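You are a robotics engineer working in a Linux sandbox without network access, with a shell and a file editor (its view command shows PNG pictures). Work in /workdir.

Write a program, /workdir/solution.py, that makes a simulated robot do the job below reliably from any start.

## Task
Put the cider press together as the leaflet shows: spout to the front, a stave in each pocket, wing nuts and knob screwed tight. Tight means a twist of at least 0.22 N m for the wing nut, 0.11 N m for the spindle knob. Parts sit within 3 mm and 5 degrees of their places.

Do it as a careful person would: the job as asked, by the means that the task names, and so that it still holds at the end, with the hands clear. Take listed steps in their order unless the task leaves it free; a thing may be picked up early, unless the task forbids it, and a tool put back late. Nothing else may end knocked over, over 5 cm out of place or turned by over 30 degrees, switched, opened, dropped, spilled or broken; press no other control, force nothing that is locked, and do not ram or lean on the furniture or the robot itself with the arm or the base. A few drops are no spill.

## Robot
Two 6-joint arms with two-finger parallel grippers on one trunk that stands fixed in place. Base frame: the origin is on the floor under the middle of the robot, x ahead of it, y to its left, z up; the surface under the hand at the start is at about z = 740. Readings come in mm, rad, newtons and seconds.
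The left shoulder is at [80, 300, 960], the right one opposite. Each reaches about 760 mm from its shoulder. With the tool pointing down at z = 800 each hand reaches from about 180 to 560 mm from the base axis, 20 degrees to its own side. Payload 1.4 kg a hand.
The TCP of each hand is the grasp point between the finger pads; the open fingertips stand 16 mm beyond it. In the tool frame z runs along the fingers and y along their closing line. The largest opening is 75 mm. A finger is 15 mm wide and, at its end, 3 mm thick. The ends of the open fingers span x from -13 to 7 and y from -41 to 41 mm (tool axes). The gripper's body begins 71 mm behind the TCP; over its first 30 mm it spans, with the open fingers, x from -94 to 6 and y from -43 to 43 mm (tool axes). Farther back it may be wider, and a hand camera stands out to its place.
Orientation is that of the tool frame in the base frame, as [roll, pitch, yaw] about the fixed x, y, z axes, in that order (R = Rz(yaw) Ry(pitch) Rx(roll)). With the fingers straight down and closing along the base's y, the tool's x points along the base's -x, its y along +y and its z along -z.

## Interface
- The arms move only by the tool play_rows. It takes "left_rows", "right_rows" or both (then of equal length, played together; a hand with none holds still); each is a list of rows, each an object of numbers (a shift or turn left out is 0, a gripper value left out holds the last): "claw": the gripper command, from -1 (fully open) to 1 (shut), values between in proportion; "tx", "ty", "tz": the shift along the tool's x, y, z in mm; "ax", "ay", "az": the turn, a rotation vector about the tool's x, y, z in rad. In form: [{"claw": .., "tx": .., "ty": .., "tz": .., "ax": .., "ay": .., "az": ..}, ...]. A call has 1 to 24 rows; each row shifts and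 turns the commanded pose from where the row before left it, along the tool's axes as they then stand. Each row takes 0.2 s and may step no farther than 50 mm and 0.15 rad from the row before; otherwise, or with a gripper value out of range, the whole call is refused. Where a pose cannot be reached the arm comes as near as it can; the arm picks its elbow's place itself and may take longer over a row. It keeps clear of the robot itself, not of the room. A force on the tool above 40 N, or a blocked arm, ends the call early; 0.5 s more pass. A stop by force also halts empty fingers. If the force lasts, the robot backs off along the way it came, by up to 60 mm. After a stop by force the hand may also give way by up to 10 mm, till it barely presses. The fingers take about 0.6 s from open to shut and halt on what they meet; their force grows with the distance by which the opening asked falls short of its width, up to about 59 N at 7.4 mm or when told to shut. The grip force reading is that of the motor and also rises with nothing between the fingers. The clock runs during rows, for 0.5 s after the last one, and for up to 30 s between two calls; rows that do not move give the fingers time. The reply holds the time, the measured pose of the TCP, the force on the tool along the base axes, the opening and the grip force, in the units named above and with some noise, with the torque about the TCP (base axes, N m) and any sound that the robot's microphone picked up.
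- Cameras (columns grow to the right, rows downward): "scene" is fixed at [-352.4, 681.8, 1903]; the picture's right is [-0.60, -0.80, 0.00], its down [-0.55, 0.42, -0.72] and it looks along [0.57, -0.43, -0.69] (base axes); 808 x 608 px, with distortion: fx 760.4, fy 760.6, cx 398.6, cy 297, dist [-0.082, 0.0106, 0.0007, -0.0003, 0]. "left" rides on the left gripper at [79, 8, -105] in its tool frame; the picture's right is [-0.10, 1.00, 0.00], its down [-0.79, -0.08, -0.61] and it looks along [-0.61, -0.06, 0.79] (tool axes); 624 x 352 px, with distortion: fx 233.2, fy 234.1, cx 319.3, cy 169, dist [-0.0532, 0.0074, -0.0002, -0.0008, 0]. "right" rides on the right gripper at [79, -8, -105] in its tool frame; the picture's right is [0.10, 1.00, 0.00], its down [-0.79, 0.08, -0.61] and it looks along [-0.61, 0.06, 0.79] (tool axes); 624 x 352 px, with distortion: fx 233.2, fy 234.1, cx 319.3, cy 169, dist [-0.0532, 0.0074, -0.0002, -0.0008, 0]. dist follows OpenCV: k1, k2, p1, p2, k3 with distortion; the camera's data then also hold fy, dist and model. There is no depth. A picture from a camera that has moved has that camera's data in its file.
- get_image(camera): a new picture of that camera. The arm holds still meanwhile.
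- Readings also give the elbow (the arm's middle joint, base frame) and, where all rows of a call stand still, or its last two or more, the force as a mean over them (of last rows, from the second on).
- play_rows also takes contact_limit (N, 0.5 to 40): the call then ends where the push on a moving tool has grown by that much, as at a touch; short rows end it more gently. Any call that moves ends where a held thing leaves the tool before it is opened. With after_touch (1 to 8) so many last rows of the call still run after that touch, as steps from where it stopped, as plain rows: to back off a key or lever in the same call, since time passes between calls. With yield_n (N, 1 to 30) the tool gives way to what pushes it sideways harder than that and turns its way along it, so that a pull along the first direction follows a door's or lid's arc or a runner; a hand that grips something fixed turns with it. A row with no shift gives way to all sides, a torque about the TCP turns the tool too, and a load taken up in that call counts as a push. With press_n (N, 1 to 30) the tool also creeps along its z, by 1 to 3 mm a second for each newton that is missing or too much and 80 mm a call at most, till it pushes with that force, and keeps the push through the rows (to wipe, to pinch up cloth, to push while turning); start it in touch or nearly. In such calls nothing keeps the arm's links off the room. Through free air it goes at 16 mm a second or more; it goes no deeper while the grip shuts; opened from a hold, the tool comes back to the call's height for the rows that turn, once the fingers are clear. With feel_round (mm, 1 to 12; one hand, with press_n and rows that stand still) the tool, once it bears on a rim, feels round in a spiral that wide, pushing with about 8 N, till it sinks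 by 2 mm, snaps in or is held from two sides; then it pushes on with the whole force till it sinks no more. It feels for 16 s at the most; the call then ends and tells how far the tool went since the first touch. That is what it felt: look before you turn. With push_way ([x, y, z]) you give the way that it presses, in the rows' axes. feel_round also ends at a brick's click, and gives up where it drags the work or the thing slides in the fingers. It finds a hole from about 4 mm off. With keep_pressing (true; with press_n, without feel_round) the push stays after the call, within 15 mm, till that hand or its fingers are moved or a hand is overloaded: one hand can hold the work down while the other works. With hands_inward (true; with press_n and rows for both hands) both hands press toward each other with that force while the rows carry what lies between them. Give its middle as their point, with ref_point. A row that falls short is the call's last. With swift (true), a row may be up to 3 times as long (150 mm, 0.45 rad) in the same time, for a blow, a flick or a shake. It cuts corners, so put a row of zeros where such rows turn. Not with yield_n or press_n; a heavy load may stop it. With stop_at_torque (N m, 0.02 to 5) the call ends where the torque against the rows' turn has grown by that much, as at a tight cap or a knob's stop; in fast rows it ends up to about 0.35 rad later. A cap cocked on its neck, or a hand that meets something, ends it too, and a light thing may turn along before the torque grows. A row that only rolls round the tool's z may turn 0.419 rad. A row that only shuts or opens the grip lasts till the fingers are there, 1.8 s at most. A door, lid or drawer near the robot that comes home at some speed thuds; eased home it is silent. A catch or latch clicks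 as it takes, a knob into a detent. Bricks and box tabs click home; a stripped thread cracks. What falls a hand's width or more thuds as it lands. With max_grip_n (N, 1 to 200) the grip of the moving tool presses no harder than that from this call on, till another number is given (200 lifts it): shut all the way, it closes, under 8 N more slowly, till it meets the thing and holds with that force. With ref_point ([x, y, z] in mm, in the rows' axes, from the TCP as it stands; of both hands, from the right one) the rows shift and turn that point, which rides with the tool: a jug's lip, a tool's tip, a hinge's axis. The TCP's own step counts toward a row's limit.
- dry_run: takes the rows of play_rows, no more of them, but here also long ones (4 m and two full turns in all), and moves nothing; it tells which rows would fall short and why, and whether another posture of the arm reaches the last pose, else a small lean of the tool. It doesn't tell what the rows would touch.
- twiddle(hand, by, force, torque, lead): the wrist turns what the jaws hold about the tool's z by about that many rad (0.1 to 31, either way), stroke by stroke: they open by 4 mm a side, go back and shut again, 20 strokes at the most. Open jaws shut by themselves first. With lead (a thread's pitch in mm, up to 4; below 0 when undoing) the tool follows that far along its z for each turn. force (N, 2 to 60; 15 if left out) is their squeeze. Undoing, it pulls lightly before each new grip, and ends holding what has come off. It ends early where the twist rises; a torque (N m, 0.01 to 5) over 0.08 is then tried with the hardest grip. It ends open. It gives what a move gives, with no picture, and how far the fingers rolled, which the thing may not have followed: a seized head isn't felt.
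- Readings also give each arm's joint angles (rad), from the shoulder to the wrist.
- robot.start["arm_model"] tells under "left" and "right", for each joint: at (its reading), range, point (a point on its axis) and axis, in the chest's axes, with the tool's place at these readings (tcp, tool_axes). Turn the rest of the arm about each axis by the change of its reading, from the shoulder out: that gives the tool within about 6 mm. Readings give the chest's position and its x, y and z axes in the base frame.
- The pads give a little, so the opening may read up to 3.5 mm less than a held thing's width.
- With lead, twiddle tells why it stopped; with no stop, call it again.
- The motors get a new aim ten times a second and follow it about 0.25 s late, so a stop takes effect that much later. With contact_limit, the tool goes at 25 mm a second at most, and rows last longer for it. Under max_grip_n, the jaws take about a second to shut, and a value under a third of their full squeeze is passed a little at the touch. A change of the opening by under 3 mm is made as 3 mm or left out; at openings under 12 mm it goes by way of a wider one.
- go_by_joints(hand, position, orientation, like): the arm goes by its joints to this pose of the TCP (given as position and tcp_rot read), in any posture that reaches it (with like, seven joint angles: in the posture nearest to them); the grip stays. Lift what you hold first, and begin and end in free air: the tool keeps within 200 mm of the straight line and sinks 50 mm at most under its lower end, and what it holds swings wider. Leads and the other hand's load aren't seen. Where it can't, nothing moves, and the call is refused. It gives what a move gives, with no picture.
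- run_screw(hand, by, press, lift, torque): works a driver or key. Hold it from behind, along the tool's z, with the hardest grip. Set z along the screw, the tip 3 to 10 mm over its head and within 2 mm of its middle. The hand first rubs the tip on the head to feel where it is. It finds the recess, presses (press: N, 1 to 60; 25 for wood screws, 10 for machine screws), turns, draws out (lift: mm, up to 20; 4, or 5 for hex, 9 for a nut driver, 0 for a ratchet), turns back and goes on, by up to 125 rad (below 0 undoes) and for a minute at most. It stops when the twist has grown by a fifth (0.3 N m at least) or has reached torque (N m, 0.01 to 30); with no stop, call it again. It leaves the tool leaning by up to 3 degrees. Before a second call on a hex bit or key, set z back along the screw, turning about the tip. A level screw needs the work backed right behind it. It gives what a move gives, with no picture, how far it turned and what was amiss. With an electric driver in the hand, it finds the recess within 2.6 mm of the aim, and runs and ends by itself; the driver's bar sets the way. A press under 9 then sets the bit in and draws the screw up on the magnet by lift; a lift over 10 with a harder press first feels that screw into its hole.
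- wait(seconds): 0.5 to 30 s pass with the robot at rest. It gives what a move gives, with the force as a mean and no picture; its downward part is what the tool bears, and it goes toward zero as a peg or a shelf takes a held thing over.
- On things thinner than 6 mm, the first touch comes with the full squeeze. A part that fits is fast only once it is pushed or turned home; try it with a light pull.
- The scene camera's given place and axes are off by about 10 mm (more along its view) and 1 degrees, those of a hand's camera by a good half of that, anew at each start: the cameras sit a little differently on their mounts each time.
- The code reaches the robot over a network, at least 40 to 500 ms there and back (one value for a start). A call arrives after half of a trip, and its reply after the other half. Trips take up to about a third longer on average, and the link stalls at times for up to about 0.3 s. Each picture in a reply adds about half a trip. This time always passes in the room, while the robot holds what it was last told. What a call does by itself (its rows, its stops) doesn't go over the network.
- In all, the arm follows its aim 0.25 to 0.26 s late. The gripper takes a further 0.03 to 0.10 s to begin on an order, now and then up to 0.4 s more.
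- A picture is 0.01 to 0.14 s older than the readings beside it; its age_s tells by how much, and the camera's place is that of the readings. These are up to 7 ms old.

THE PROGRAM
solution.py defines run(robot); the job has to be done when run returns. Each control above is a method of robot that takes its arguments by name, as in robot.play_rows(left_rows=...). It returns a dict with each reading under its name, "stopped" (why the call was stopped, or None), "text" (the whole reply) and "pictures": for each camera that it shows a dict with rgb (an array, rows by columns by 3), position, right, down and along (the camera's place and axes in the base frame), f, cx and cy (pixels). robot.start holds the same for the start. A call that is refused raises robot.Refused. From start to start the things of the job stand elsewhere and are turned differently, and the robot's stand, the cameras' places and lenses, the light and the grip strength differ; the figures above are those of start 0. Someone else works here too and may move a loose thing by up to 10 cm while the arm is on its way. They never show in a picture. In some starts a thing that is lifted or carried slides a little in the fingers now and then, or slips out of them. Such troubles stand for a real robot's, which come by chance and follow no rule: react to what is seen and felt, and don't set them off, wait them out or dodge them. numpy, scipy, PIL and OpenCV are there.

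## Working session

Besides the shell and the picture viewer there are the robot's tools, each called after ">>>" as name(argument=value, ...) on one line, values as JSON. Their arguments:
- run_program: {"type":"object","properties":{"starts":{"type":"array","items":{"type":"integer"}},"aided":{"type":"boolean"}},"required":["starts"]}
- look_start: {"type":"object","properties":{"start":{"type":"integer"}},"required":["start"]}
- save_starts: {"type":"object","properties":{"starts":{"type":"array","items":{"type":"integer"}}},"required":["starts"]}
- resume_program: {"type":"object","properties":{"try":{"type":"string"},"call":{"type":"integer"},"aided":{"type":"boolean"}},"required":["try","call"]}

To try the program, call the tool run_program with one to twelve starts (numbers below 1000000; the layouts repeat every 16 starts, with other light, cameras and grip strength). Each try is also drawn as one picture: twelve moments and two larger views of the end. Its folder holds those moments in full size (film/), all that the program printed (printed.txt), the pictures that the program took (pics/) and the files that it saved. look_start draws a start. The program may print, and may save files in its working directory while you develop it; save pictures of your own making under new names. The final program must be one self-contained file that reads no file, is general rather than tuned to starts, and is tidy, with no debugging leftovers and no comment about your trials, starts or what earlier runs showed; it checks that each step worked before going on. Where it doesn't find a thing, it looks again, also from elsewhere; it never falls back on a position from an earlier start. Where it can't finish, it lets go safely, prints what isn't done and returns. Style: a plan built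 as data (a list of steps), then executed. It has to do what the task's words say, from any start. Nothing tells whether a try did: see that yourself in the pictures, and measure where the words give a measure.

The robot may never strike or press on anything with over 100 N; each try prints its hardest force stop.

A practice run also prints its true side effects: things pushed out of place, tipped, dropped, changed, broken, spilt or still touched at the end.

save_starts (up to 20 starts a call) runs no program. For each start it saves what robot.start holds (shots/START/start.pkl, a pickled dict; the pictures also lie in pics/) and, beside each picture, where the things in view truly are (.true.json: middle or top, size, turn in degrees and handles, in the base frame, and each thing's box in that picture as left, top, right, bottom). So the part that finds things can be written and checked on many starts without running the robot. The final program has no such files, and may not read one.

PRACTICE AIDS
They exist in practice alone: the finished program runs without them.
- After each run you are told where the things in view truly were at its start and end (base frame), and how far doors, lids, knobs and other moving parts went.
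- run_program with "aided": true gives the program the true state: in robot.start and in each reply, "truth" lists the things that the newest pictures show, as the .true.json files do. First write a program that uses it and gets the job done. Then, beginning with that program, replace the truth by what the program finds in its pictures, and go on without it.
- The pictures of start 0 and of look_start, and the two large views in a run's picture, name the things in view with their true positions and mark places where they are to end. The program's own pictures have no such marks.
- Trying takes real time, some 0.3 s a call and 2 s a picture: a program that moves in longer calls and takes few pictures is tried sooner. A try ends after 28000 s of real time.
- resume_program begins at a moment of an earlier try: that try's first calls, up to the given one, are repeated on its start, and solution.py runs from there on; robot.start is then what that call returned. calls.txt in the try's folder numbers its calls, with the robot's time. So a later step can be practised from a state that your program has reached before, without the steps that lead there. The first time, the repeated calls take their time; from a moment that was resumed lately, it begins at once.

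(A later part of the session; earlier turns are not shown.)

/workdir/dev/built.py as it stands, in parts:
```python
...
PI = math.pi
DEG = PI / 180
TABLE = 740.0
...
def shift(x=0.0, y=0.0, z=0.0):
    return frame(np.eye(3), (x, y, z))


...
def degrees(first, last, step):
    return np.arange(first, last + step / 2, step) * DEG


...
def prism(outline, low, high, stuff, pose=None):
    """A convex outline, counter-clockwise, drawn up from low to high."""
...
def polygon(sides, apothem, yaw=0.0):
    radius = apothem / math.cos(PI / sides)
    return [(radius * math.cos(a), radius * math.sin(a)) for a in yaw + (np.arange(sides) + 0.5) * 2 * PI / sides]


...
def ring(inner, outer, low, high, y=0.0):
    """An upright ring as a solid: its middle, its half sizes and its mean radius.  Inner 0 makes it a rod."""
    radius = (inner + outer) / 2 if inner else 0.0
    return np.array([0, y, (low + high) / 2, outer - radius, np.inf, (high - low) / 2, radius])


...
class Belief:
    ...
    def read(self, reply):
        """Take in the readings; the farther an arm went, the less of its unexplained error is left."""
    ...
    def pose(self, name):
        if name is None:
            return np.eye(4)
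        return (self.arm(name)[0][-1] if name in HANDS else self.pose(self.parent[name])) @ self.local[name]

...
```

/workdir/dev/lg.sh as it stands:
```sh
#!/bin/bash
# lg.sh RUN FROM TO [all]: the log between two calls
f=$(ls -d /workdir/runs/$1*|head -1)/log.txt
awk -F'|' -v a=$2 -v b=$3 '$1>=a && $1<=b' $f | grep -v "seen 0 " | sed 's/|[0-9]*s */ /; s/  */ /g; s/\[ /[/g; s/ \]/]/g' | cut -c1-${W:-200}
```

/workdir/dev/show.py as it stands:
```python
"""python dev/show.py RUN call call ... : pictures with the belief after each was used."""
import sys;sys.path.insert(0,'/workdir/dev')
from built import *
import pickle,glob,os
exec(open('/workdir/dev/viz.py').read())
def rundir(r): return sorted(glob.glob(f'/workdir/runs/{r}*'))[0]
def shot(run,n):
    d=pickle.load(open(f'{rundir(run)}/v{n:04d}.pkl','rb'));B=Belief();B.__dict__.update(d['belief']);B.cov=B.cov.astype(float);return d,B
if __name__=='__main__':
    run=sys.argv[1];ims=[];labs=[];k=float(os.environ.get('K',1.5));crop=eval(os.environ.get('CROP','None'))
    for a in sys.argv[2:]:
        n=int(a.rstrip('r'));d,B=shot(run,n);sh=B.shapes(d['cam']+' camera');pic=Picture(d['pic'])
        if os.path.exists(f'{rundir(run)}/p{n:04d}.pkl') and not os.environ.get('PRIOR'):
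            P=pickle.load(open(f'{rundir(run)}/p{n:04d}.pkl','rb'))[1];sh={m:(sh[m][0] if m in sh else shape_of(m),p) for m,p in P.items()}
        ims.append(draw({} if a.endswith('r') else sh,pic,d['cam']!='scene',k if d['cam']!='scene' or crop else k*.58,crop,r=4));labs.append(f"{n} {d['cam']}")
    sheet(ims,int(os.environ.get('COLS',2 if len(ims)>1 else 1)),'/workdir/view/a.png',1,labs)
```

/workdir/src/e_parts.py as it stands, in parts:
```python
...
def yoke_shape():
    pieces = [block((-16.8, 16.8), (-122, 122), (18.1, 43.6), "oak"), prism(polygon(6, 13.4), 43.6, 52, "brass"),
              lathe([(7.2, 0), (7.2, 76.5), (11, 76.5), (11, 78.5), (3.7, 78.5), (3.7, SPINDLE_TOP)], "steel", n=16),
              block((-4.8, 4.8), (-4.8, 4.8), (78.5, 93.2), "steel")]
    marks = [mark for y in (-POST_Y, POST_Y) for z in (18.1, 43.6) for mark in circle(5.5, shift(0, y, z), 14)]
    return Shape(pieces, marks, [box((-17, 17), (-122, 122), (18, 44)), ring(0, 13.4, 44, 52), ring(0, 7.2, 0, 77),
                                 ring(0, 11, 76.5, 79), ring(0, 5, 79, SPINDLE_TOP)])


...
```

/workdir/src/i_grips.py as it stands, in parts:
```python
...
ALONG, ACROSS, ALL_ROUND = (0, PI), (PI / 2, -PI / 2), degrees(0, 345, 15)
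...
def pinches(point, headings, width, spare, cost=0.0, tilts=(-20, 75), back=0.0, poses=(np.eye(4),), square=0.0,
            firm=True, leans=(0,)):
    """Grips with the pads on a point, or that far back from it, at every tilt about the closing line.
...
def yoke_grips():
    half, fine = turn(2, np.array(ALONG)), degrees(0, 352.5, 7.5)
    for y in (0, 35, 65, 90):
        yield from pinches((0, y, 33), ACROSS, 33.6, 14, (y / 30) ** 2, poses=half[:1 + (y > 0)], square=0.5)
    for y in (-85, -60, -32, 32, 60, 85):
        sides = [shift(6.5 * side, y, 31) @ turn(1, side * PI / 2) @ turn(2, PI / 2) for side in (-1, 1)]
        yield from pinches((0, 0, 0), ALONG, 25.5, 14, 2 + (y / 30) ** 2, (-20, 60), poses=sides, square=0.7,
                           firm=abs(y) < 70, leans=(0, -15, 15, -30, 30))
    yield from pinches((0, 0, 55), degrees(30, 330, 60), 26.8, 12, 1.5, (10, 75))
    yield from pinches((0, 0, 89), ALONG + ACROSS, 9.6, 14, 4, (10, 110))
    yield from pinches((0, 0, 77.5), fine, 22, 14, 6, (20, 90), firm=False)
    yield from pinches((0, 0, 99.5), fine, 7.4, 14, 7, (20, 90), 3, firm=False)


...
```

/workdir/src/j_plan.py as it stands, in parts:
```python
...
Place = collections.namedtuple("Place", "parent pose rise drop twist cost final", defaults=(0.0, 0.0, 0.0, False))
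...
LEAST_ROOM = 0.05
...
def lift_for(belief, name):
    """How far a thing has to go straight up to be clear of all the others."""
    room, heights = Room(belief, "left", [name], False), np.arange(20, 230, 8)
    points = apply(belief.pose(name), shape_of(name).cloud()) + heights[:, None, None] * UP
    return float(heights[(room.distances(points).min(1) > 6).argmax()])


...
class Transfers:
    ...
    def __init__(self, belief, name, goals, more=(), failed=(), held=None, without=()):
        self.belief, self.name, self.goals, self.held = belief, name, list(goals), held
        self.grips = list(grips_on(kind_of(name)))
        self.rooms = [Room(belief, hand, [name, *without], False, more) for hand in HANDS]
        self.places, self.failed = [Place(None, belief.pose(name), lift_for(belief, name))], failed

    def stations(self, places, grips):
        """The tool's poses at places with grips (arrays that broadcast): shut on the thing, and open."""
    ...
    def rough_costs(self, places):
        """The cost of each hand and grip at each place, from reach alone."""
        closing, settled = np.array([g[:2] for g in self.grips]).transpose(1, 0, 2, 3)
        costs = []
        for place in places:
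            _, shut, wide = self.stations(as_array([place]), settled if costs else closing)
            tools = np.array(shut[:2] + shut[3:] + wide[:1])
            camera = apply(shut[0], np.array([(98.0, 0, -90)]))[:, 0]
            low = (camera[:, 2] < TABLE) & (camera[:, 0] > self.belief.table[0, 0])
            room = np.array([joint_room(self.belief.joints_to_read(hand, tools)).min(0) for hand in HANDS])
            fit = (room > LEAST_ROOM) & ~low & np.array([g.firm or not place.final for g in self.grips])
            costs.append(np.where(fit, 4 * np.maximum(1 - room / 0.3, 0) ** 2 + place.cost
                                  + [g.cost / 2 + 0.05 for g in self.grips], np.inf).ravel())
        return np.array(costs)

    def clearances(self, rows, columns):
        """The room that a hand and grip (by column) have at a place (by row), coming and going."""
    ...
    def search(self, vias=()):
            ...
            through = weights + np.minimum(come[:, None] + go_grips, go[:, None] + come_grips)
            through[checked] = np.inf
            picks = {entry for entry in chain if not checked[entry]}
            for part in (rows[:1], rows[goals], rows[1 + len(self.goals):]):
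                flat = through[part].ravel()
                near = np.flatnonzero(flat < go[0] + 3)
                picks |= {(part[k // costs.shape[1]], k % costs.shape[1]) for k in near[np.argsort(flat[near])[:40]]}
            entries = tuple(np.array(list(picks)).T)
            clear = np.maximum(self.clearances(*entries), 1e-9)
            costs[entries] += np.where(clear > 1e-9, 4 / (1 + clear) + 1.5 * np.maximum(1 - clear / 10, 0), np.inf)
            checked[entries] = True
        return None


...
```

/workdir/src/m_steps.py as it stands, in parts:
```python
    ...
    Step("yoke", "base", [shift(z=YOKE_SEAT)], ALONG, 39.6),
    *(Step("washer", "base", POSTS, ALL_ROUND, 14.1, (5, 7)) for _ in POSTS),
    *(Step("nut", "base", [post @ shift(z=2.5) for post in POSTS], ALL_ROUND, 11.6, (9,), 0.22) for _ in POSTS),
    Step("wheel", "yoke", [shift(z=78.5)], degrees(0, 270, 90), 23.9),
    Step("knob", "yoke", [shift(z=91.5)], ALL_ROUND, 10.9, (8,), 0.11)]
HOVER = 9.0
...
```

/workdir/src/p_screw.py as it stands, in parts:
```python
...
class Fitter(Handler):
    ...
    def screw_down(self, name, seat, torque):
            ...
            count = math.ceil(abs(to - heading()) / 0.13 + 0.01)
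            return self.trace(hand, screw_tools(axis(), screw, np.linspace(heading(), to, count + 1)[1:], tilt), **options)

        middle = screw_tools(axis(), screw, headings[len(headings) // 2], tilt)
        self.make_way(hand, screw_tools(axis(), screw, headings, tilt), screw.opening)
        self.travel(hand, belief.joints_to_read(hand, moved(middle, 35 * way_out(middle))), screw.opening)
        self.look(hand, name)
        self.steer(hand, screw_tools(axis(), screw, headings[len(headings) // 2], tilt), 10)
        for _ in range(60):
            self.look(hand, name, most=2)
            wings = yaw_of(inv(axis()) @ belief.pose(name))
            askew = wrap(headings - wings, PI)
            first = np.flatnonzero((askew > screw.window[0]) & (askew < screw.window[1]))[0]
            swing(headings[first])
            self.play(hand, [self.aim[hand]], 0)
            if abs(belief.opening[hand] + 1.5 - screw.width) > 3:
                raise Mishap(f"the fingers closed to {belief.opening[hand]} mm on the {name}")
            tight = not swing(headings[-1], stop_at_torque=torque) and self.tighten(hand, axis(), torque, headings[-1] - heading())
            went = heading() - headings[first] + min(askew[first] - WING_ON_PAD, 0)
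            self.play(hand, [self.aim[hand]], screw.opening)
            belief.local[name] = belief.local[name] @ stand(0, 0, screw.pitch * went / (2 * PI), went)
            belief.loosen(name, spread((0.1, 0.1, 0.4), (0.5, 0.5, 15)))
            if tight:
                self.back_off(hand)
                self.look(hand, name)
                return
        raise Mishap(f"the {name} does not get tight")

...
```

View /workdir/view/a.png

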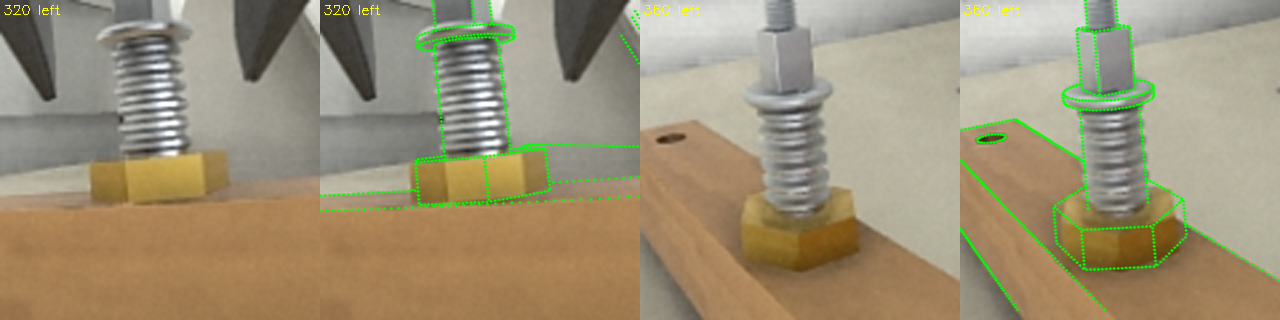

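```bash
cd /workdir; python - <<'E'
import re
def sub(f,a,b):
    s=open('src/'+f).read();assert a in s,(f,a);open('src/'+f,'w').write(s.replace(a,b))
sub('e_parts.py','prism(polygon(6, 13.4), 43.6, 52, "brass")','prism(polygon(6, 13.4, PI / 6), 43.6, 52, "brass")')
sub('e_parts.py','(7.2, 76.5), (11, 76.5), (11, 78.5), (3.7, 78.5)','(7.2, 77), (11, 77), (11, 79.5), (3.7, 79.5)')
sub('e_parts.py','(78.5, 93.2)','(79.5, 93.2)')
sub('e_parts.py','ring(0, 13.4, 44, 52)','ring(0, 14.5, 44, 52)')
sub('e_parts.py','ring(0, 11, 76.5, 79)','ring(0, 11, 77, 79.5)')
sub('i_grips.py','''    yield from pinches((0, 0, 55), degrees(30, 330, 60), 26.8, 12, 1.5, (10, 75))
''','''    yield from pinches((0, 0, 55), degrees(0, 300, 60), 26.8, 14, 1.5, (10, 75))
    yield from pinches((0, 0, 55), degrees(30, 330, 60), 30.6, 12, 5, (10, 75), firm=False)
''')
sub('i_grips.py','(0, 0, 77.5), fine, 22','(0, 0, 78), fine, 22')
sub('m_steps.py','ALL_ROUND, 14.1, (5, 7))','ALL_ROUND, 14.1, (5, 7, 9))')
sub('m_steps.py','[shift(z=78.5)], degrees(0, 270, 90), 23.9)','[shift(z=80)], degrees(0, 270, 90), 22.4)')
sub('m_steps.py','[shift(z=91.5)], ALL_ROUND, 10.9, (8,), 0.11)','[shift(z=93.7)], ALL_ROUND, 9.0, (6,), 0.11)')
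sub('j_plan.py','''        self.places, self.failed = [Place(None, belief.pose(name), lift_for(belief, name))], failed
''','''        self.places, self.failed = [Place(None, belief.pose(name), lift_for(belief, name))], failed
        self.leeway = 0.0 if held is None else 1.5
''')
sub('j_plan.py','fit = (room > LEAST_ROOM) & ~low','fit = (room > LEAST_ROOM - self.leeway / 40) & ~low')
sub('j_plan.py','clear = np.maximum(self.clearances(*entries), 1e-9)','clear = np.maximum(self.clearances(*entries) + self.leeway, 1e-9)')
sub('j_plan.py','low = (camera[:, 2] < TABLE) &','low = (camera[:, 2] < TABLE - self.leeway) &')
sub('p_screw.py','''        for _ in range(60):
''','''        stalls = 0
        for _ in range(60):
''')
sub('p_screw.py','''            if tight:
''','''            stalls = stalls + 1 if tight and (not stalls or went > -45 * DEG) else int(tight)
            if stalls == 2:
''')
E
python dev/build.py; cat src/h_sight.py src/g_colour.py
```

```text
# ---------------------------------------------------------------- seeing and finding things

FLAT = spread((12, 12, 0.15), (0.1, 0.1, 12))
# How things may lie: their pose over the spot they rest on, the period of their yaw, and the doubt about the pose.
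RESTS = {kind: [(np.eye(4), period * DEG, FLAT)] for kind, period in dict(
    base=0, pan=360, wheel=90, hoop=0, plate=0, knob=0, nut=180, rack=360, rest=180, cradle=180, stave=180,
    washer=0).items()}
RESTS["leaflet"] = [(np.eye(4), 0, spread((12, 12, 2), (0.5, 1, 12)))]
RESTS["nut"].append((shift(0, 5, 9.4) @ turn(0, PI / 2), 2 * PI, spread((12, 2, 12), (30, 12, 30))))
RESTS["yoke"] = [(shift(z=4), PI, spread((12, 12, 6), (8, 3, 12))),
                 (shift(-31, 0, 24) @ turn(1, PI / 2), 2 * PI, spread((10, 12, 12), (12, 6, 6)))]
# These stand about square to the robot.
SQUARE_YAWS = {"base": degrees(-10, 10, 10), "leaflet": degrees(-24, 24, 6)}


@functools.lru_cache(None)
def sought_shape(kind):
    """A thing as it is sought: with what it holds, and the leaflet with the bare table at its foot."""
    pieces = list(SHAPES[kind].pieces)
    for name, pose in CONTENTS.get(kind, {}).items():
        pieces += [(apply(pose, points), faces, stuff) for points, faces, stuff in shape_of(name).pieces]
    if kind == "leaflet":
        pieces.append(block((-45, -2), (-205, 205), (-1, 0), "table"))
    return Shape(pieces, SHAPES[kind].marks)


class View:
    """A picture from one camera, by which the belief is corrected and in which things are sought."""

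    def __init__(self, belief, camera, data):
        self.belief, self.camera, self.picture, self.fits = belief, camera + " camera", Picture(data), {}
        self.robot = [item for name, item in belief.shapes(self.camera).items() if name not in belief.things()]

    def others(self, *names):
        back = inv(self.belief.pose(self.camera))
        return self.robot + [(shape_of(name), back @ self.belief.pose(name))
                             for name in self.belief.things() if name not in names]

    def fit_mount(self, hand):
        """Learn where the camera sits from its own wide open gripper."""
        pose, slopes, cov = self.belief.relation(hand, self.camera)
        fit = best_fit(self.picture, gripper_wire(hand), pose, cov, tries=8000, keep=6)
        if fit.support > 0.6:
            self.belief.accept(fit, slopes, cov)
        return fit.support > 0.6

    def match(self, name, least=0.45, reach=None, slack=None):
        """Fit one thing near where it is believed to be, and learn from the fit if it holds.

        Slack is the covariance of a shift that the thing may or may not have had; it is taken on if it fits better.
        """
        pose, slopes, cov = self.belief.relation(name, self.camera)

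        def fitted(doubt):
            given = self.picture, shape_of(name), pose, doubt, self.others(name)
            fit = Fit(*given, reach=reach) if reach else best_fit(*given)
            fit.good = fit.seen >= 8 and fit.support > least + 1.5 / fit.seen and fit.surprise < 30
            return fit

        fit = fitted(cov)
        if slack is not None:
            loose = fitted(cov + slack)
            if loose.good and loose.support > (fit.support + 0.05 + 4 / loose.seen if fit.good else least + 0.1):
                self.belief.loosen(name, slack)
                fit, cov = loose, cov + slack
        if fit.good:
            self.belief.accept(fit, slopes, cov)
        self.fits[name] = fit
        return fit.good

    def size_of(self, name):
        """How large a thing stands in the picture, in pixels."""
        points = apply(inv(self.belief.pose(self.camera)) @ self.belief.pose(name), shape_of(name).cloud())
        pixels = self.picture.project(points)
        pixels = pixels[self.picture.shows(pixels) & (points[:, 2] > 20)]
        return length(np.ptp(pixels, axis=0)) if len(pixels) else 0.0

    def correct(self, wanted=(), skip=(), most=4):
        """Match the largest of the things in view, and then the wanted ones."""
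        sizes = {name: self.size_of(name) for name in self.belief.things()
                 if name not in (*wanted, *skip, "leaflet")}
        for name in sorted(sizes, key=sizes.get, reverse=True)[:most + 3]:
            if most and sizes[name] > 25:
                most -= self.match(name)
        for name in wanted:
            self.match(name)

    def ground(self, area, height, step):
        """A level grid over an area: its points, their pixels, and which of them the picture shows."""
        grid = np.stack(np.meshgrid(*(np.arange(*span, step) for span in area), [height], indexing="ij"), -1)[:, :, 0]
        points = apply(inv(self.belief.pose(self.camera)), grid)
        pixels = self.picture.project(points)
        return grid, pixels, self.picture.shows(pixels) & (points[..., 2] > 20)

    def hidden(self):
        return cv2.dilate((paint(self.picture, self.robot) >= 0).astype(np.uint8), np.ones((5, 5))) > 0

    def tint(self):
        """Each pixel's tints beside those of the table top around it."""
        tint = tints(cv2.GaussianBlur(self.picture.rgb, (0, 0), 0.6))
        _, pixels, shown = self.ground(self.belief.table * 0.8 + self.belief.table.mean(1)[:, None] * 0.2, TABLE, 4)
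        columns, rows = pixels[shown].astype(int).T
        if self.camera not in self.belief.table_tints:
            seen = tint[rows, columns][~self.hidden[rows, columns]]
            middle = np.median(seen, 0)
            self.belief.table_tints[self.camera] = np.median(seen[np.abs(seen - middle)[:, :2].max(1) < 0.06], 0)
        tint -= self.belief.table_tints[self.camera]
        bare = np.zeros(tint.shape[:2], np.float32)
        bare[rows, columns] = 1
        small, local = tint[::6, ::6], 0
        bare = (cv2.dilate(bare, np.ones((9, 9))) * ~self.hidden)[::6, ::6]
        for width in (16, 8):
            weight = (bare * np.exp(-0.5 * (((small - local) / np.float32((0.025, 0.03, 0.25))) ** 2).sum(2)))[..., None]
            local = (cv2.GaussianBlur(small * weight, (0, 0), width) + 0.01 * local) / (
                cv2.GaussianBlur(weight, (0, 0), width)[..., None] + 0.01)
        return tint - cv2.resize(local, self.picture.size)

    def chances(self):
        return stuff_chances(self.tint)

    def find_table(self):
        """Learn how far the table top reaches."""
        grid, pixels, shown = self.ground(((100, 1300), (-1000, 1100)), TABLE, 10)
        top = cv2.morphologyEx(((sample(self.chances[0], pixels) > 0.5) & shown).astype(np.uint8), cv2.MORPH_OPEN,
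                               np.ones((4, 4)))
        _, labels, stats, _ = cv2.connectedComponentsWithStats(top)
        inner = np.unique(labels[(np.abs(grid[..., :2] - (550, 50)) < (200, 450)).all(2)])
        points = grid[np.isin(labels, inner[inner > 0])]
        self.belief.table = np.percentile(points[:, :2], (0.3, 99.7), axis=0).T

    def over_table(self):
        """Which pixels have the table top behind them and no piece of the robot in front."""
        camera, (width, height) = self.belief.pose(self.camera), self.picture.size
        rays = self.picture.rays(np.mgrid[1.5:height:4, 1.5:width:4][::-1].transpose(1, 2, 0)) @ camera[:3, :3].T
        spots = camera[:2, 3] + rays[:, :2] * ((TABLE - camera[2, 3]) / np.minimum(rays[:, 2], -1e-3))[:, None]
        inside = (np.abs(spots - self.belief.table.mean(1)) < np.ptp(self.belief.table, axis=1) / 2).all(1)
        inside = cv2.resize(inside.reshape(len(np.arange(1.5, height, 4)), -1).astype(np.uint8), (width, height))
        return (inside > 0) & ~self.hidden

    def evidence(self, *names):
        """For each stuff, how much each pixel speaks for a further thing of it; and which pixels lie open."""
        known = paint(self.picture, self.others(*names)[len(self.robot):])
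        known = cv2.dilate(known, np.ones((3, 3)))
        explained = np.take_along_axis(self.chances, np.maximum(known, 0)[None], 0)
        speaks = np.where(known >= 0, np.maximum(self.chances - explained, 0),
                          1.5 * self.chances - 0.5 * self.chances[0] - 0.5)
        return (speaks * self.over_table).astype(np.float32), (known < 0) & self.over_table

    def slide(self, shape, pose, evidence, reach):
        """The best level shift of a pose by colour, within reach: its worth, the pose, and the open pixels on it."""
        speaks, free = evidence
        camera = self.belief.pose(self.camera)
        seen = inv(camera) @ pose
        middle = apply(seen, shape.middle)
        margin = math.ceil(reach * self.picture.focal[0] / max(middle[2], 50))
        pixels = self.picture.project(apply(seen, shape.points))
        low = np.clip(pixels.min(0), -margin, self.picture.size).astype(int)
        size = np.clip(pixels.max(0) + 2, 0, self.picture.size + margin).astype(int) - low
        if size.min() < 2:
            return -np.inf, pose, 0, 0
        canvas = paint(self.picture, [(shape, seen)], low, size)
        cut = np.float32([[1, 0, margin - low[0]], [0, 1, margin - low[1]]])
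        worth = np.zeros((2 * margin + 1,) * 2)
        for stuff in set(map(STUFFS.index, shape.stuffs)):
            window = cv2.warpAffine(speaks[stuff], cut, size + 2 * margin, flags=cv2.INTER_NEAREST)
            worth += cv2.matchTemplate(window, (canvas == stuff).astype(np.float32), cv2.TM_CCORR)
        best = np.array(np.unravel_index(worth.argmax(), worth.shape)[::-1])
        cut[:, 2] -= best
        open_ = cv2.warpAffine(free.astype(np.uint8), cut, size, flags=cv2.INTER_NEAREST)[canvas >= 0].sum()
        ray = camera[:3, :3] @ self.picture.rays(self.picture.project(middle) + best - margin)[0]
        was = apply(pose, shape.middle)
        now = camera[:3, 3] + ray * (was[2] - camera[2, 3]) / min(ray[2], -0.05)
        return worth.max(), shift(*(now - was)) @ pose, open_, (canvas >= 0).sum()

    def spots(self, shape, evidence, area, height, most):
        """Where in an area the most of a shape's colours lie."""
        step = shape.radius / 8
        grid, pixels, shown = self.ground(area, height, step)
        main = STUFFS.index(shape.stuffs[0])
        mass = cv2.GaussianBlur(np.maximum(sample(evidence[0][main], pixels), 0) * shown, (0, 0), 3.5)
        out = []
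        while len(out) < most and mass.max() > 0.03:
            out.append(grid.reshape(-1, 3)[mass.argmax()])
            mass[np.linalg.norm(grid - out[-1], axis=2) < shape.radius] = 0
        return out

    def seek(self, name, area=None, floor=TABLE):
        """Search the picture for a thing by its colours and edges; if it is found, the belief takes it in."""
        kind, belief = kind_of(name), self.belief
        shape, group = sought_shape(kind), (name, *CONTENTS.get(kind, ()))
        evidence, rough = self.evidence(*group), []
        for spot in self.spots(shape, evidence, belief.table if area is None else area, floor + shape.middle[2] / 2, 4):
            for rest, period, doubt in RESTS[kind]:
                for yaw in SQUARE_YAWS.get(kind, np.arange(0, period - 0.01, 12 * DEG) if period else [0]):
                    pose = stand(0, 0, floor, yaw) @ rest
                    pose[:2, 3] += spot[:2] - apply(pose, shape.middle)[:2]
                    rough.append((*self.slide(shape, pose, evidence, 0.7 * shape.radius + 5)[:2], doubt))
        found, tried, back, others = [], [], inv(belief.pose(self.camera)), self.others(*group)
        for _, pose, doubt in sorted(rough, key=lambda item: -item[0]):
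            if len(tried) < 5 and all(far > 10 or angle > 0.1 for far, angle in (gap(pose, p) for p in tried)):
                tried.append(pose)
                pose = self.slide(shape, pose, evidence, 0.2 * shape.radius)[1]
                fit = best_fit(self.picture, shape, back @ pose, doubt * 0.25, others, 1500, 2)
                pose = inv(back) @ fit.pose
                worth, _, open_, whole = self.slide(shape, pose, evidence, 0)
                colour = worth / max(open_, 0.45 * whole, 1)
                if colour > 0.3 and fit.support > 0.45 and colour + fit.support > 1 and not belief.clashes(name, pose):
                    found.append((worth * fit.support, pose, doubt))
        if not found:
            return False
        _, pose, doubt = max(found, key=lambda item: item[0])
        belief.add(name, None, pose, doubt)
        belief.loosen(name, spread((200, 200, 0), 0), shift(*pose[:3, 3]))
        for child, pose in CONTENTS.get(kind, {}).items():
            belief.add(child, name, pose, spread((0.6, 0.6, 0.3), (0.5, 0.5, 1)))
        for member in group:
            self.match(member, 0.35, 1.2)
        return True
# ---------------------------------------------------------------- colours

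# Each stuff's tints beside those of the table top: their mean, their scatter and their correlations.
COLOURS = {
    "table": ((-0.0, -0.0, 0.0), (0.01, 0.012, 0.11), (-0.06, -0.21, 0.21)),
    "paper": ((-0.023, 0.094, 0.226), (0.027, 0.027, 0.178), (-0.69, -0.52, 0.63)),
    "red": ((0.88, 0.043, -1.296), (0.224, 0.043, 0.509), (-0.18, -0.76, 0.24)),
    "green": ((-0.3, -0.121, -0.729), (0.071, 0.035, 0.166), (0.51, 0.11, 0.42)),
    "oak": ((0.245, -0.292, -0.451), (0.045, 0.064, 0.25), (-0.78, -0.52, 0.53)),
    "pine": ((0.126, -0.189, -0.335), (0.03, 0.044, 0.278), (-0.77, -0.54, 0.37)),
    "brass": ((0.162, -0.518, -0.469), (0.057, 0.217, 0.254), (-0.86, -0.66, 0.57)),
    "steel": ((-0.034, 0.083, -0.143), (0.028, 0.048, 0.246), (-0.82, -0.61, 0.78)),
    "black": ((-0.015, 0.065, -1.141), (0.026, 0.063, 0.241), (-0.7, -0.21, 0.14))}
STUFFS = tuple(COLOURS)
ALIKE = {"oak": ("pine", 0.4), "pine": ("oak", 0.4), "steel": ("paper", 0.7), "paper": ("steel", 0.7),
         "brass": ("pine", 0.3), "black": ("steel", 0.3)}


def tints(rgb):
    """Red and blue against green, and brightness, as logarithms."""
    logs = np.log(np.asarray(rgb, np.float32) + 8)
    return np.stack([logs[..., 0] - logs[..., 1], logs[..., 2] - logs[..., 1], logs[..., 1]], -1)


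def stuff_chances(tint):
    """For each stuff, how likely each pixel shows it."""
    like = {}
    for name, (mean, scatter, (a, b, c)) in COLOURS.items():
        root = np.linalg.cholesky(np.array([[1, a, b], [a, 1, c], [b, c, 1]]) * np.outer(scatter, scatter))
        white = np.linalg.inv(root)
        far = cv2.transform(cv2.transform(tint, np.c_[white, -white @ mean]) ** 2, np.ones((1, 3)))
        like[name] = (1 + far / 4) ** -3.5 / float(np.linalg.det(root))
    total = sum(like.values())
    return np.array([(like[name] + (like[ALIKE[name][0]] * ALIKE[name][1] if name in ALIKE else 0)) / total
                     for name in STUFFS])


def paint(picture, items, corner=(0, 0), size=None):
    """What shapes, each with its pose in the camera's frame, put into each pixel: a stuff's number, or -1."""
    canvas, faces = np.full((picture.size if size is None else size)[::-1], -1, np.int16), []
    for shape, pose in items:
        points, eye = apply(pose, shape.points), inv(pose)[:3, 3]
        pixels = np.rint((picture.project(points) - corner) * 8).astype(np.int32)
        sights = eye - shape.face_middles
        far = np.linalg.norm(sights, axis=1)
        faces += [(far[k], pixels[shape.faces[k]], STUFFS.index(shape.stuffs[k]))
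                  for k in np.flatnonzero((sights * shape.face_normals).sum(1) > 0)
                  if points[shape.faces[k], 2].min() > 5]
    for _, corners, stuff in sorted(faces, key=lambda face: -face[0]):
        cv2.fillConvexPoly(canvas, corners, stuff, cv2.LINE_8, 3)
    return canvas
```

>>> run_program(starts=[2,3,7])

```text
start 2: the program ran to its end; ended at 1026 s after 422 calls; force stops 0; side effects: none; picture: runs/037_start2/film.png
truly, at the start (base frame, mm): juice pan middle [380.0, -336.0, 752.0], turned 90.0 degrees; oak stave middle [357.0, 417.0, 796.0], turned -83.0 degrees; oak stave middle [361.0, 383.0, 796.0], turned -83.0 degrees; oak stave middle [365.0, 350.0, 796.0], turned -83.0 degrees; oak stave middle [369.0, 316.0, 796.0], turned -83.0 degrees; oak stave middle [373.0, 282.0, 796.0], turned -83.0 degrees; oak stave middle [424.0, 408.0, 796.0], turned -83.0 degrees; oak stave middle [429.0, 375.0, 796.0], turned -83.0 degrees; oak stave middle [433.0, 341.0, 796.0], turned -83.0 degrees; oak stave middle [437.0, 307.0, 796.0], turned -83.0 degrees; basket hoop middle [671.0, 331.0, 750.0], turned 19.0 degrees; pressing plate middle [670.0, 528.0, 790.0], turned -148.0 degrees; press yoke middle [612.0, 74.0, 801.0], turned 57.0 degrees; post washer middle [358.0, 112.0, 755.0], turned -80.0 degrees; post washer middle [367.0, 61.0, 755.0], turned -80.0 degrees; hand wheel middle [627.0, -199.0, 746.0], turned -62.0 degrees
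truly, at the end (base frame, mm): juice pan middle [482.0, 49.0, 778.0], turned -90.0 degrees; oak stave middle [538.0, 85.0, 820.0], turned 40.0 degrees; oak stave middle [504.0, 104.0, 820.0], turned -100.0 degrees; oak stave middle [537.0, 14.0, 820.0], turned 140.0 degrees; oak stave middle [369.0, 282.0, 796.0], turned -72.0 degrees; oak stave middle [503.0, -6.0, 820.0], turned -80.0 degrees; oak stave middle [405.0, 383.0, 796.0], turned -72.0 degrees; oak stave middle [415.0, 351.0, 796.0], turned -71.0 degrees; oak stave middle [426.0, 319.0, 796.0], turned -71.0 degrees; oak stave middle [437.0, 287.0, 796.0], turned -71.0 degrees; basket hoop middle [671.0, 331.0, 750.0], turned 19.0 degrees; pressing plate middle [670.0, 528.0, 790.0], turned -148.0 degrees; press yoke middle [633.0, 47.0, 801.0], turned 90.0 degrees; post washer middle [358.0, 112.0, 755.0], turned -80.0 degrees; post washer middle [367.0, 61.0, 755.0], turned -80.0 degrees; hand wheel middle [627.0, -199.0, 746.0], turned -62.0 degrees
step 0 pan done: call 77 (58 calls, 204 s)
step 1 stave done: call 107 (30 calls, 107 s)
stave: the stave 4 does not sit right
step 2 stave done: call 163 (56 calls, 172 s)
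step 3 stave done: call 188 (25 calls, 71 s)
stave: the stave 2 has moved
stave: no grip takes the stave 2 to its place
stave: no grip takes the stave 2 to its place
stave: no grip takes the stave 2 to its place
step 4 stave done: call 225 (37 calls, 139 s)
stave: the stave 1 has moved
stave: the stave 1 is nowhere to be seen
stave: the stave 1 is nowhere to be seen
stave: the stave 1 is nowhere to be seen
stave: the stave 1 is nowhere to be seen
stave: the stave 1 is nowhere to be seen
stave: the stave 1 is nowhere to be seen
stave: the stave 1 is nowhere to be seen
stave: the stave 1 is nowhere to be seen
stave: the stave 1 is nowhere to be seen
step 5 MISHAP the stave is not in its place

start 3: the program ran to its end; ended at 463 s after 198 calls; force stops 0; side effects: none; picture: runs/037_start3/film.png
truly, at the start (base frame, mm): juice pan middle [359.0, -318.0, 752.0], turned -98.0 degrees; oak stave middle [363.0, 375.0, 796.0], turned -98.0 degrees; oak stave middle [358.0, 341.0, 796.0], turned -98.0 degrees; oak stave middle [353.0, 308.0, 796.0], turned -98.0 degrees; oak stave middle [348.0, 274.0, 796.0], turned -98.0 degrees; oak stave middle [343.0, 240.0, 796.0], turned -98.0 degrees; oak stave middle [426.0, 348.0, 796.0], turned -98.0 degrees; oak stave middle [421.0, 315.0, 796.0], turned -98.0 degrees; oak stave middle [416.0, 281.0, 796.0], turned -98.0 degrees; oak stave middle [411.0, 248.0, 796.0], turned -98.0 degrees; basket hoop middle [566.0, 237.0, 750.0], turned -2.0 degrees; pressing plate middle [625.0, 397.0, 790.0], turned -100.0 degrees; press yoke middle [692.0, 3.0, 791.0], turned 117.0 degrees; post washer middle [324.0, 47.0, 755.0], turned -100.0 degrees; post washer middle [315.0, -5.0, 755.0], turned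 -100.0 degrees; hand wheel middle [613.0, -254.0, 746.0], turned -73.0 degrees
truly, at the end (base frame, mm): juice pan middle [433.0, 0.0, 778.0], turned -90.0 degrees; oak stave middle [363.0, 375.0, 796.0], turned -98.0 degrees; oak stave middle [358.0, 341.0, 796.0], turned -98.0 degrees; oak stave middle [455.0, 55.0, 820.0], turned -99.0 degrees; oak stave middle [455.0, -55.0, 820.0], turned -80.0 degrees; oak stave middle [488.0, -36.0, 820.0], turned -40.0 degrees; oak stave middle [426.0, 348.0, 796.0], turned -98.0 degrees; oak stave middle [421.0, 315.0, 796.0], turned -98.0 degrees; oak stave middle [416.0, 281.0, 796.0], turned -98.0 degrees; oak stave middle [411.0, 248.0, 796.0], turned -98.0 degrees; basket hoop middle [566.0, 237.0, 750.0], turned -2.0 degrees; pressing plate middle [625.0, 397.0, 790.0], turned -100.0 degrees; press yoke middle [692.0, 3.0, 791.0], turned 117.0 degrees; post washer middle [324.0, 47.0, 755.0], turned -100.0 degrees; post washer middle [315.0, -5.0, 755.0], turned -100.0 degrees; hand wheel middle [613.0, -254.0, 746.0], turned -73.0 degrees
step 0 pan done: call 49 (30 calls, 80 s)
step 1 stave done: call 77 (28 calls, 109 s)
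step 2 stave done: call 102 (25 calls, 65 s)
stave: the stave 3 does not go in
step 3 stave done: call 167 (65 calls, 174 s)
stave: the stave 4 has moved
stave: the stave 4 has moved
stave: no grip takes the stave 4 to its place
stave: no grip takes the stave 4 to its place
stave: no grip takes the stave 4 to its place
stave: no grip takes the stave 4 to its place
stave: no grip takes the stave 4 to its place
stave: no grip takes the stave 4 to its place
stave: no grip takes the stave 4 to its place
stave: no grip takes the stave 4 to its place
step 4 MISHAP the stave is not in its place

start 7: the program ran to its end; ended at 873 s after 458 calls; force stops 0; side effects: none; picture: runs/037_start7/film.png
truly, at the start (base frame, mm): juice pan middle [347.0, -266.0, 752.0], turned -104.0 degrees; oak stave middle [308.0, 471.0, 796.0], turned -88.0 degrees; oak stave middle [309.0, 437.0, 796.0], turned -88.0 degrees; oak stave middle [311.0, 403.0, 796.0], turned -88.0 degrees; oak stave middle [312.0, 369.0, 796.0], turned -88.0 degrees; oak stave middle [313.0, 335.0, 796.0], turned -88.0 degrees; oak stave middle [375.0, 456.0, 796.0], turned -88.0 degrees; oak stave middle [376.0, 422.0, 796.0], turned -88.0 degrees; oak stave middle [377.0, 388.0, 796.0], turned -88.0 degrees; oak stave middle [378.0, 354.0, 796.0], turned -88.0 degrees; basket hoop middle [518.0, 473.0, 750.0], turned 175.0 degrees; pressing plate middle [348.0, 632.0, 790.0], turned 144.0 degrees; press yoke middle [619.0, 162.0, 792.0], turned 31.0 degrees; post washer middle [320.0, 178.0, 755.0], turned -86.0 degrees; post washer middle [324.0, 126.0, 755.0], turned -86.0 degrees; hand wheel middle [556.0, -53.0, 746.0], turned -88.0 degrees
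truly, at the end (base frame, mm): juice pan middle [432.0, 149.0, 778.0], turned -90.0 degrees; oak stave middle [454.0, 94.0, 820.0], turned -79.0 degrees; oak stave middle [454.0, 204.0, 820.0], turned 80.0 degrees; oak stave middle [416.0, 102.0, 820.0], turned -120.0 degrees; oak stave middle [417.0, 198.0, 820.0], turned -60.0 degrees; oak stave middle [500.0, 149.0, 820.0], turned -180.0 degrees; oak stave middle [392.0, 130.0, 820.0], turned -160.0 degrees; oak stave middle [392.0, 168.0, 820.0], turned -19.0 degrees; basket hoop middle [447.0, 150.0, 863.0], turned -132.0 degrees; pressing plate middle [446.0, 149.0, 838.0], turned 145.0 degrees; press yoke middle [444.0, 150.0, 949.0], turned -90.0 degrees; post washer middle [445.0, 252.0, 943.0], turned -25.0 degrees; post washer middle [324.0, 126.0, 755.0], turned -86.0 degrees; hand wheel middle [556.0, -53.0, 746.0], turned -88.0 degrees; wing nut middle [287.0, 259.0, 749.0], turned -106.0 degrees; spindle knob middle [571.0, -219.0, 751.0], turned 162.0 degrees
step 0 pan done: call 68 (50 calls, 138 s)
step 1 stave done: call 93 (25 calls, 105 s)
step 2 stave done: call 130 (37 calls, 120 s)
step 3 stave done: call 156 (26 calls, 83 s)
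step 4 stave done: call 204 (48 calls, 136 s)
step 5 stave done: call 226 (22 calls, 59 s)
step 6 stave done: call 249 (23 calls, 53 s)
step 7 stave done: call 273 (24 calls, 60 s)
step 8 stave done: call 300 (27 calls, 71 s)
step 9 stave done: call 332 (32 calls, 87 s)
step 10 hoop done: call 354 (22 calls, 70 s)
step 11 plate done: call 380 (26 calls, 60 s)
step 12 yoke done: call 407 (27 calls, 57 s)
washer: the washer 2 is not seen where it was let go
washer: no grip takes the washer 2 to its place
washer: no grip takes the washer 2 to its place
washer: no grip takes the washer 2 to its place
washer: no grip takes the washer 2 to its place
washer: no grip takes the washer 2 to its place
washer: no grip takes the washer 2 to its place
washer: no grip takes the washer 2 to its place
washer: no grip takes the washer 2 to its place
washer: no grip takes the washer 2 to its place
step 13 MISHAP the washer is not in its place
```

```bash
cd /workdir; for r in runs/03[789]*; do echo $r; stat -c '%w %y' $r/log.txt; tail -1 $r/log.txt | cut -c1-40; done
```

```text
runs/037_start2
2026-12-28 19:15:37.381441554 +0000 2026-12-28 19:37:13.838222440 +0000
422|1296s     play 11  r [ 292.9 -352.1 
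runs/037_start3
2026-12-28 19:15:37.085441567 +0000 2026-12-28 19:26:32.276246710 +0000
198|655s     play 22  r [ 295.8 -349.2 1
runs/037_start7
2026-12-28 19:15:31.073441824 +0000 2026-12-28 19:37:37.001385179 +0000
458|1326s     play 21  r [ 290.9 -350.  
```

```bash
cd /workdir; sed -i 's#runs/$1\*#runs/${1/:/_start}*#' dev/lg.sh; grep -n "def rundir" -A3 dev/show.py; W=150 dev/lg.sh 037:2 107 150 | grep -v -e " ok sup" | head -70
```

```text
6:def rundir(r): return sorted(glob.glob(f'/workdir/runs/{r}*'))[0]
7-def shot(run,n):
8-    d=pickle.load(open(f'{rundir(run)}/v{n:04d}.pkl','rb'));B=Belief();B.__dict__.update(d['belief']);B.cov=B.cov.astype(float);return d,B
9-if __name__=='__main__':
107 wait 0 {'seconds': 0.5} l [533.1 89.6 904.] F[0.2 0.7 -0.8] T[-0.02, 0.0, 0.01] w41.1 r [619.6 -24.8 861.2] F[-2.7 -0.7 1.] T[-0.03, -0.01, -0.01]
107 CHECKPOINT 2 
107 FETCH stave 4 left w 10 tilt 60 at [363.5 380.3 745.9]
107 travel left
108 play 24 l [444.8 311.4 952.4] F[2.7 -0.1 0.8] T[0.01, 0.08, -0.03] w18.0
109 play 15 l [334.1 376. 879.9] F[0.4 -0.7 -0.2] T[0.1, 0.03, 0.01] w18.0
111 play 3 l [344.3 379.2 847.8] F[-2.6 -1.4 2.7] T[0.03, 0.09, 0.0] w18.0
113 play 2 l [355.6 380.9 828.8] F[-2.1 0.7 1.5] T[-0.02, 0.08, 0.03] w18.0
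114 play 1 l [356.8 379.6 829.2] F[-0.1 1.1 0.1] T[-0.01, 0.02, -0.04] w18.0
115 play 1 l [356.8 379.9 829.1] F[0.6 -0.4 -0.7] T[-0.02, -0.02, 0.01] w8.8
116 play 4 l [358.5 380.5 857.1] F[0.6 -0.6 -2.2] T[-0.02, -0.05, 0.06] w8.8
117 PUT stave 4 pan [9.7 55.1 3.2] yaw 80 tilt 60 drop 0
117 travel left
118 play 24 l [483.1 121.1 892.] F[-3.1 1.3 0.6] T[0.04, 0.1, 0.01] w8.8
120 play 1 l [502.3 112.6 875.6] F[-4.4 1.7 1.6] T[0.0, 0.11, 0.05] w8.8
121 doubt 2.67 weight 0.22
122 play 21 r [408.7 -34. 927.4] F[0. -0.7 1.7] T[-0.06, 0.07, -0.01] w75.1
124 play 1 l [503.4 109.9 873.5] F[0.7 -0.4 1.2] T[0.02, 0.08, -0.02] w8.8
124 off stave 4 [-1.4 -1. 21.4] [-0.3 0.1 0.1]
125 play 1 l [503.4 111. 873.3] F[-1. 0.3 -1.3] T[-0.01, 0.0, -0.02] w8.8
125 off stave 4 [-1.3 -0.4 21.1] [-0.2 0.1 0.1]
126 play 1 l [503.7 111.2 873.1] F[-3.6 1.9 1.4] T[0.04, 0.09, 0.01] w8.8
126 off stave 4 [-1. -0.7 20.9] [-0.2 0.1 0.2]
127 play 7 l [504.6 109.5 868.9] F[-2.1 0.8 5.5] T[0.1, 0.26, -0.1] w8.8
127 off stave 4 [-1.9 -3.1 16.9] [-0.8 0.3 0.1]
128 play 24 l [504.9 109.7 869.] F[-0.8 1.3 3.3] T[0.03, 0.11, -0.03] w8.8
128 off stave 4 [-2.6 -3.1 17.] [-0.8 0.1 -0.7]
129 play 24 l [500.9 111.4 861.6] F[0.8 0.7 1.] T[-0.02, 0.01, -0.05] w8.8
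129 off stave 4 [-1.8 3.1 9.1] [0.6 0.3 -0.7]
129 off stave 4 [-1.8 3.1 9.1] [0.6 0.3 -0.7]
130 play 4 l [501.4 111.3 852.3] F[-2. 1.3 0.8] T[0.0, 0.03, -0.03] w8.8
130 off stave 4 [-0.2 1.5 -0.1] [0.2 0.2 -0.3]
130 off stave 4 [-0.2 1.5 -0.1] [0.2 0.2 -0.3]
131 play 1 l [501.5 110.8 852.3] F[-3.9 2.1 1.8] T[0.0, 0.17, -0.04] w8.8
132 play 1 l [501.5 110.6 852.4] F[-0.1 0.4 -0.2] T[-0.01, 0.02, 0.02] w18.0
133 play 4 l [478.1 115.4 895.2] F[1.4 0. -1.4] T[-0.05, -0.09, -0.07] w18.0
134 off stave 4 [0.5 2.6 2.7] [3.3 -0. -1.2]
134 INSPECT stave 4
135 play 24 l [555.7 171.2 977.4] F[-5.9 -2.4 -0.5] T[0.0, -0.01, 0.0] w74.8
136 play 7 l [578.5 172.5 851.1] F[-0.3 0.4 0.7] T[0.0, 0.01, -0.02] w74.8
137 MISHAP the stave 4 does not sit right
137 INSPECT stave 4
138 play 24 l [424.4 78.6 975.3] F[0.5 0. 2.2] T[0.05, 0.07, -0.01] w74.8
139 play 7 l [417.2 81.8 825.] F[0.6 0.6 3.9] T[0.05, 0.11, 0.01] w74.8
140 FETCH stave 4 left w 10 tilt 75 at [507. 102. 772.5]
140 travel left
141 play 7 l [479.5 114.3 883.5] F[2.3 -1.7 -0.2] T[0.05, 0.06, 0.03] w21.8
143 play 3 l [488.4 113.2 855.2] F[-1.7 -0.2 0.4] T[0.02, 0.04, 0.02] w21.8
145 play 2 l [504. 109.4 838.7] F[-1.9 1.5 0.9] T[0.0, -0.06, -0.06] w21.8
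146 play 1 l [504.2 109.7 839.] F[0.1 -0.3 0.6] T[-0.03, 0.01, 0.02] w8.8
147 play 4 l [503.9 110. 866.6] F[-0.5 0.3 -2.1] T[-0.01, -0.03, 0.03] w8.8
148 PUT stave 4 pan [9.7 55.1 3.2] yaw 80 tilt 75 drop 0
148 travel left
149 play 2 l [490.6 119.9 885.3] F[2.2 -0.5 -1.5] T[0.02, 0.02, -0.09] w8.8
```

```bash
cd /workdir; W=130 dev/lg.sh 037:2 188 240 | grep -v -e "pan ok" -e "base ok" -e play| head -70
```

```text
188 wait 0 {'seconds': 0.5} l [528.1 33.2 902.2] F[2.8 -1.3 0.6] T[0.05, -0.01, 0.03] w41.1 r [383.8 -7.3 850.3] F[0.6 -0.5 0.7] T
188 CHECKPOINT 4 
188 FETCH stave 2 left w 10 tilt 60 at [373.7 312.1 745.8]
188 travel left
190 L rack ok sup 0.97 seen 45 sur 6 [0.1 0.7 1.1] [0.1 -0.1 -0.]
190 L stave 2 ok sup 0.94 seen 122 sur 14 [-32.6 4. 0.6] [0.8 -0.3 -0.4]
190 MISHAP the stave 2 has moved
190 INSPECT stave 2
192 L rack ok sup 0.80 seen 175 sur 3 [-0.2 0.6 0.1] [-0. -0.1 0.3]
192 L base NO sup 0.40 seen 191 sur 3 [0.9 0.6 -0.3] [0. 0.1 0.2]
192 L stave 9 ok sup 0.88 seen 201 sur 5 [1.6 0.2 -0.1] [0.5 -0. 0.3]
192 L stave 8 ok sup 0.87 seen 162 sur 2 [0.4 -0.4 0.2] [0.2 0.1 -0.2]
192 L stave 2 ok sup 0.82 seen 77 sur 2 [-0.8 -3.5 -0.8] [-0.3 -0. -0.5]
192 MISHAP no grip takes the stave 2 to its place
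192 INSPECT stave 2
195 L rack ok sup 0.80 seen 220 sur 3 [-0.7 1.2 0.] [0.1 0.1 0.2]
195 L stave 1 ok sup 0.64 seen 126 sur 3 [0.1 0.1 0.1] [0. 0.1 -0.6]
195 L stave 6 ok sup 0.98 seen 30 sur 4 [-0.1 -0.3 -0.5] [0.1 -0.1 -0.2]
195 L stave 2 ok sup 0.73 seen 136 sur 11 [-8.2 9.4 -1.6] [2.5 1.7 -12.3]
195 MISHAP no grip takes the stave 2 to its place
195 INSPECT stave 2
197 L rack ok sup 0.77 seen 187 sur 3 [-0.7 0.7 0.3] [-0.1 0. 0.1]
197 L stave 1 ok sup 0.75 seen 61 sur 6 [0.6 0. -0.7] [0.3 -0.1 -0.]
197 L hoop ok sup 0.55 seen 282 sur 4 [-0.2 -0.6 -0.5] [0.1 0. 0.2]
197 L stave 2 ok sup 0.87 seen 116 sur 1 [1.5 -2.3 1.9] [-1.4 -3. 0.1]
197 MISHAP no grip takes the stave 2 to its place
197 INSPECT stave 2
199 L rack ok sup 0.91 seen 161 sur 1 [-0.3 -0.1 0.1] [0. 0. 0.1]
199 L stave 8 ok sup 0.86 seen 129 sur 2 [0.3 0.2 -0.2] [-0.1 0.2 0.]
199 L stave 2 ok sup 0.64 seen 148 sur 14 [-0.5 13.7 3.6] [0.2 2. 15.8]
199 FETCH stave 2 left w 10 tilt 60 at [363.6 275.6 749.7]
199 travel left
201 L rack ok sup 0.92 seen 62 sur 9 [-1.6 0.2 -0.3] [-0. 0.2 0.2]
201 L stave 2 ok sup 0.73 seen 112 sur 21 [2.4 -3.6 -3.2] [0.5 -0.6 0.1]
203 L rack ok sup 0.94 seen 103 sur 12 [0.4 -0. 1.4] [0.2 0. 0.1]
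203 L stave 2 ok sup 0.83 seen 135 sur 5 [-0.4 -1.3 -1.4] [0.1 0.3 -0.9]
209 L stave 2 ok sup 0.91 seen 156 sur 4 [-0.1 -2.7 -1.5] [-0.4 0. -0.4]
209 PUT stave 2 pan [9.7 -55.1 3.2] yaw 100 tilt 60 drop 0
210 travel left
212 L stave 2 ok sup 0.89 seen 155 sur 8 [-0.5 -7.9 1.1] [-3.6 0.3 -0.2]
212 L yoke ok sup 0.69 seen 163 sur 1 [-0. 0.1 -0.2] [0.1 -0.1 0.]
214 L stave 2 ok sup 0.81 seen 153 sur 4 [-0.3 -3.2 0.2] [-1.1 -0. -0.4]
214 L yoke ok sup 0.81 seen 137 sur 3 [0.1 0.5 -0.3] [0. -0.1 -0.1]
214 doubt 2.95 weight 0.23
216 R yoke ok sup 0.79 seen 210 sur 3 [0.4 -0.4 0.] [0.1 0.2 0.1]
216 R stave 3 NO sup 0.78 seen 69 sur 43 [2.2 0.4 -0.6] [-0.4 1.2 -1.5]
216 R cradle ok sup 0.70 seen 94 sur 7 [-0.2 0.3 -0.] [0.1 0. 0.4]
216 R stave 2 ok sup 0.87 seen 70 sur 29 [-0.7 -5.2 0.5] [2.8 -0. -0.1]
217 off stave 2 [0.1 1. 18.7] [0.4 -0.2 -0.3]
218 off stave 2 [-0.6 -2.1 15.6] [-0.4 0.3 0.1]
219 off stave 2 [-0.2 1. 9.9] [0.2 0.2 -0.3]
219 off stave 2 [-0.2 1. 9.9] [0.2 0.2 -0.3]
220 off stave 2 [0.1 0.5 1.] [-0.2 0.2 -0.1]
220 off stave 2 [0.1 0.5 1.] [-0.2 0.2 -0.1]
224 L yoke ok sup 0.83 seen 107 sur 4 [-0. 0.7 -0.2] [0.1 -0.1 -0.1]
224 L stave 2 ok sup 0.86 seen 115 sur 0 [0.3 0.4 0.6] [0.1 -0.4 -0.4]
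224 off stave 2 [0.6 -0. 0.6] [-0.1 -0.3 -0.4]
225 wait 0 {'seconds': 0.5} l [461.4 -6.3 903.5] F[-0.5 0.4 -1.4] T[0.0, -0.02, 0.01] w17.7 r [585.9 -115.8 861.8] F[-1.8 -0.4 1.2
225 CHECKPOINT 5 
225 FETCH stave 1 left w 10 tilt 55 at [377.7 278.5 745.8]
225 travel left
227 L rack ok sup 0.89 seen 65 sur 6 [-1.1 0.4 -0.2] [-0. 0.1 0.1]
227 L stave 1 ok sup 0.67 seen 80 sur 16 [16.3 -29.1 0.1] [1.3 0.3 2.7]
227 MISHAP the stave 1 has moved
227 INSPECT stave 1
229 L rack ok sup 0.82 seen 211 sur 3 [-0.2 0.3 0.8] [0.1 -0.1 -0.1]
229 L hoop ok sup 0.56 seen 316 sur 2 [-0. -0.2 -0.7] [0.1 0.1 -0.3]
229 L stave 6 ok sup 0.85 seen 111 sur 5 [0.1 -0.1 -0.5] [0.2 0.1 0.6]
229 L stave 1 NO sup 0.69 seen 136 sur 90 [-5.5 -4. 2.5] [-0.6 0.8 -13.9]
229 FIND stave 1
```

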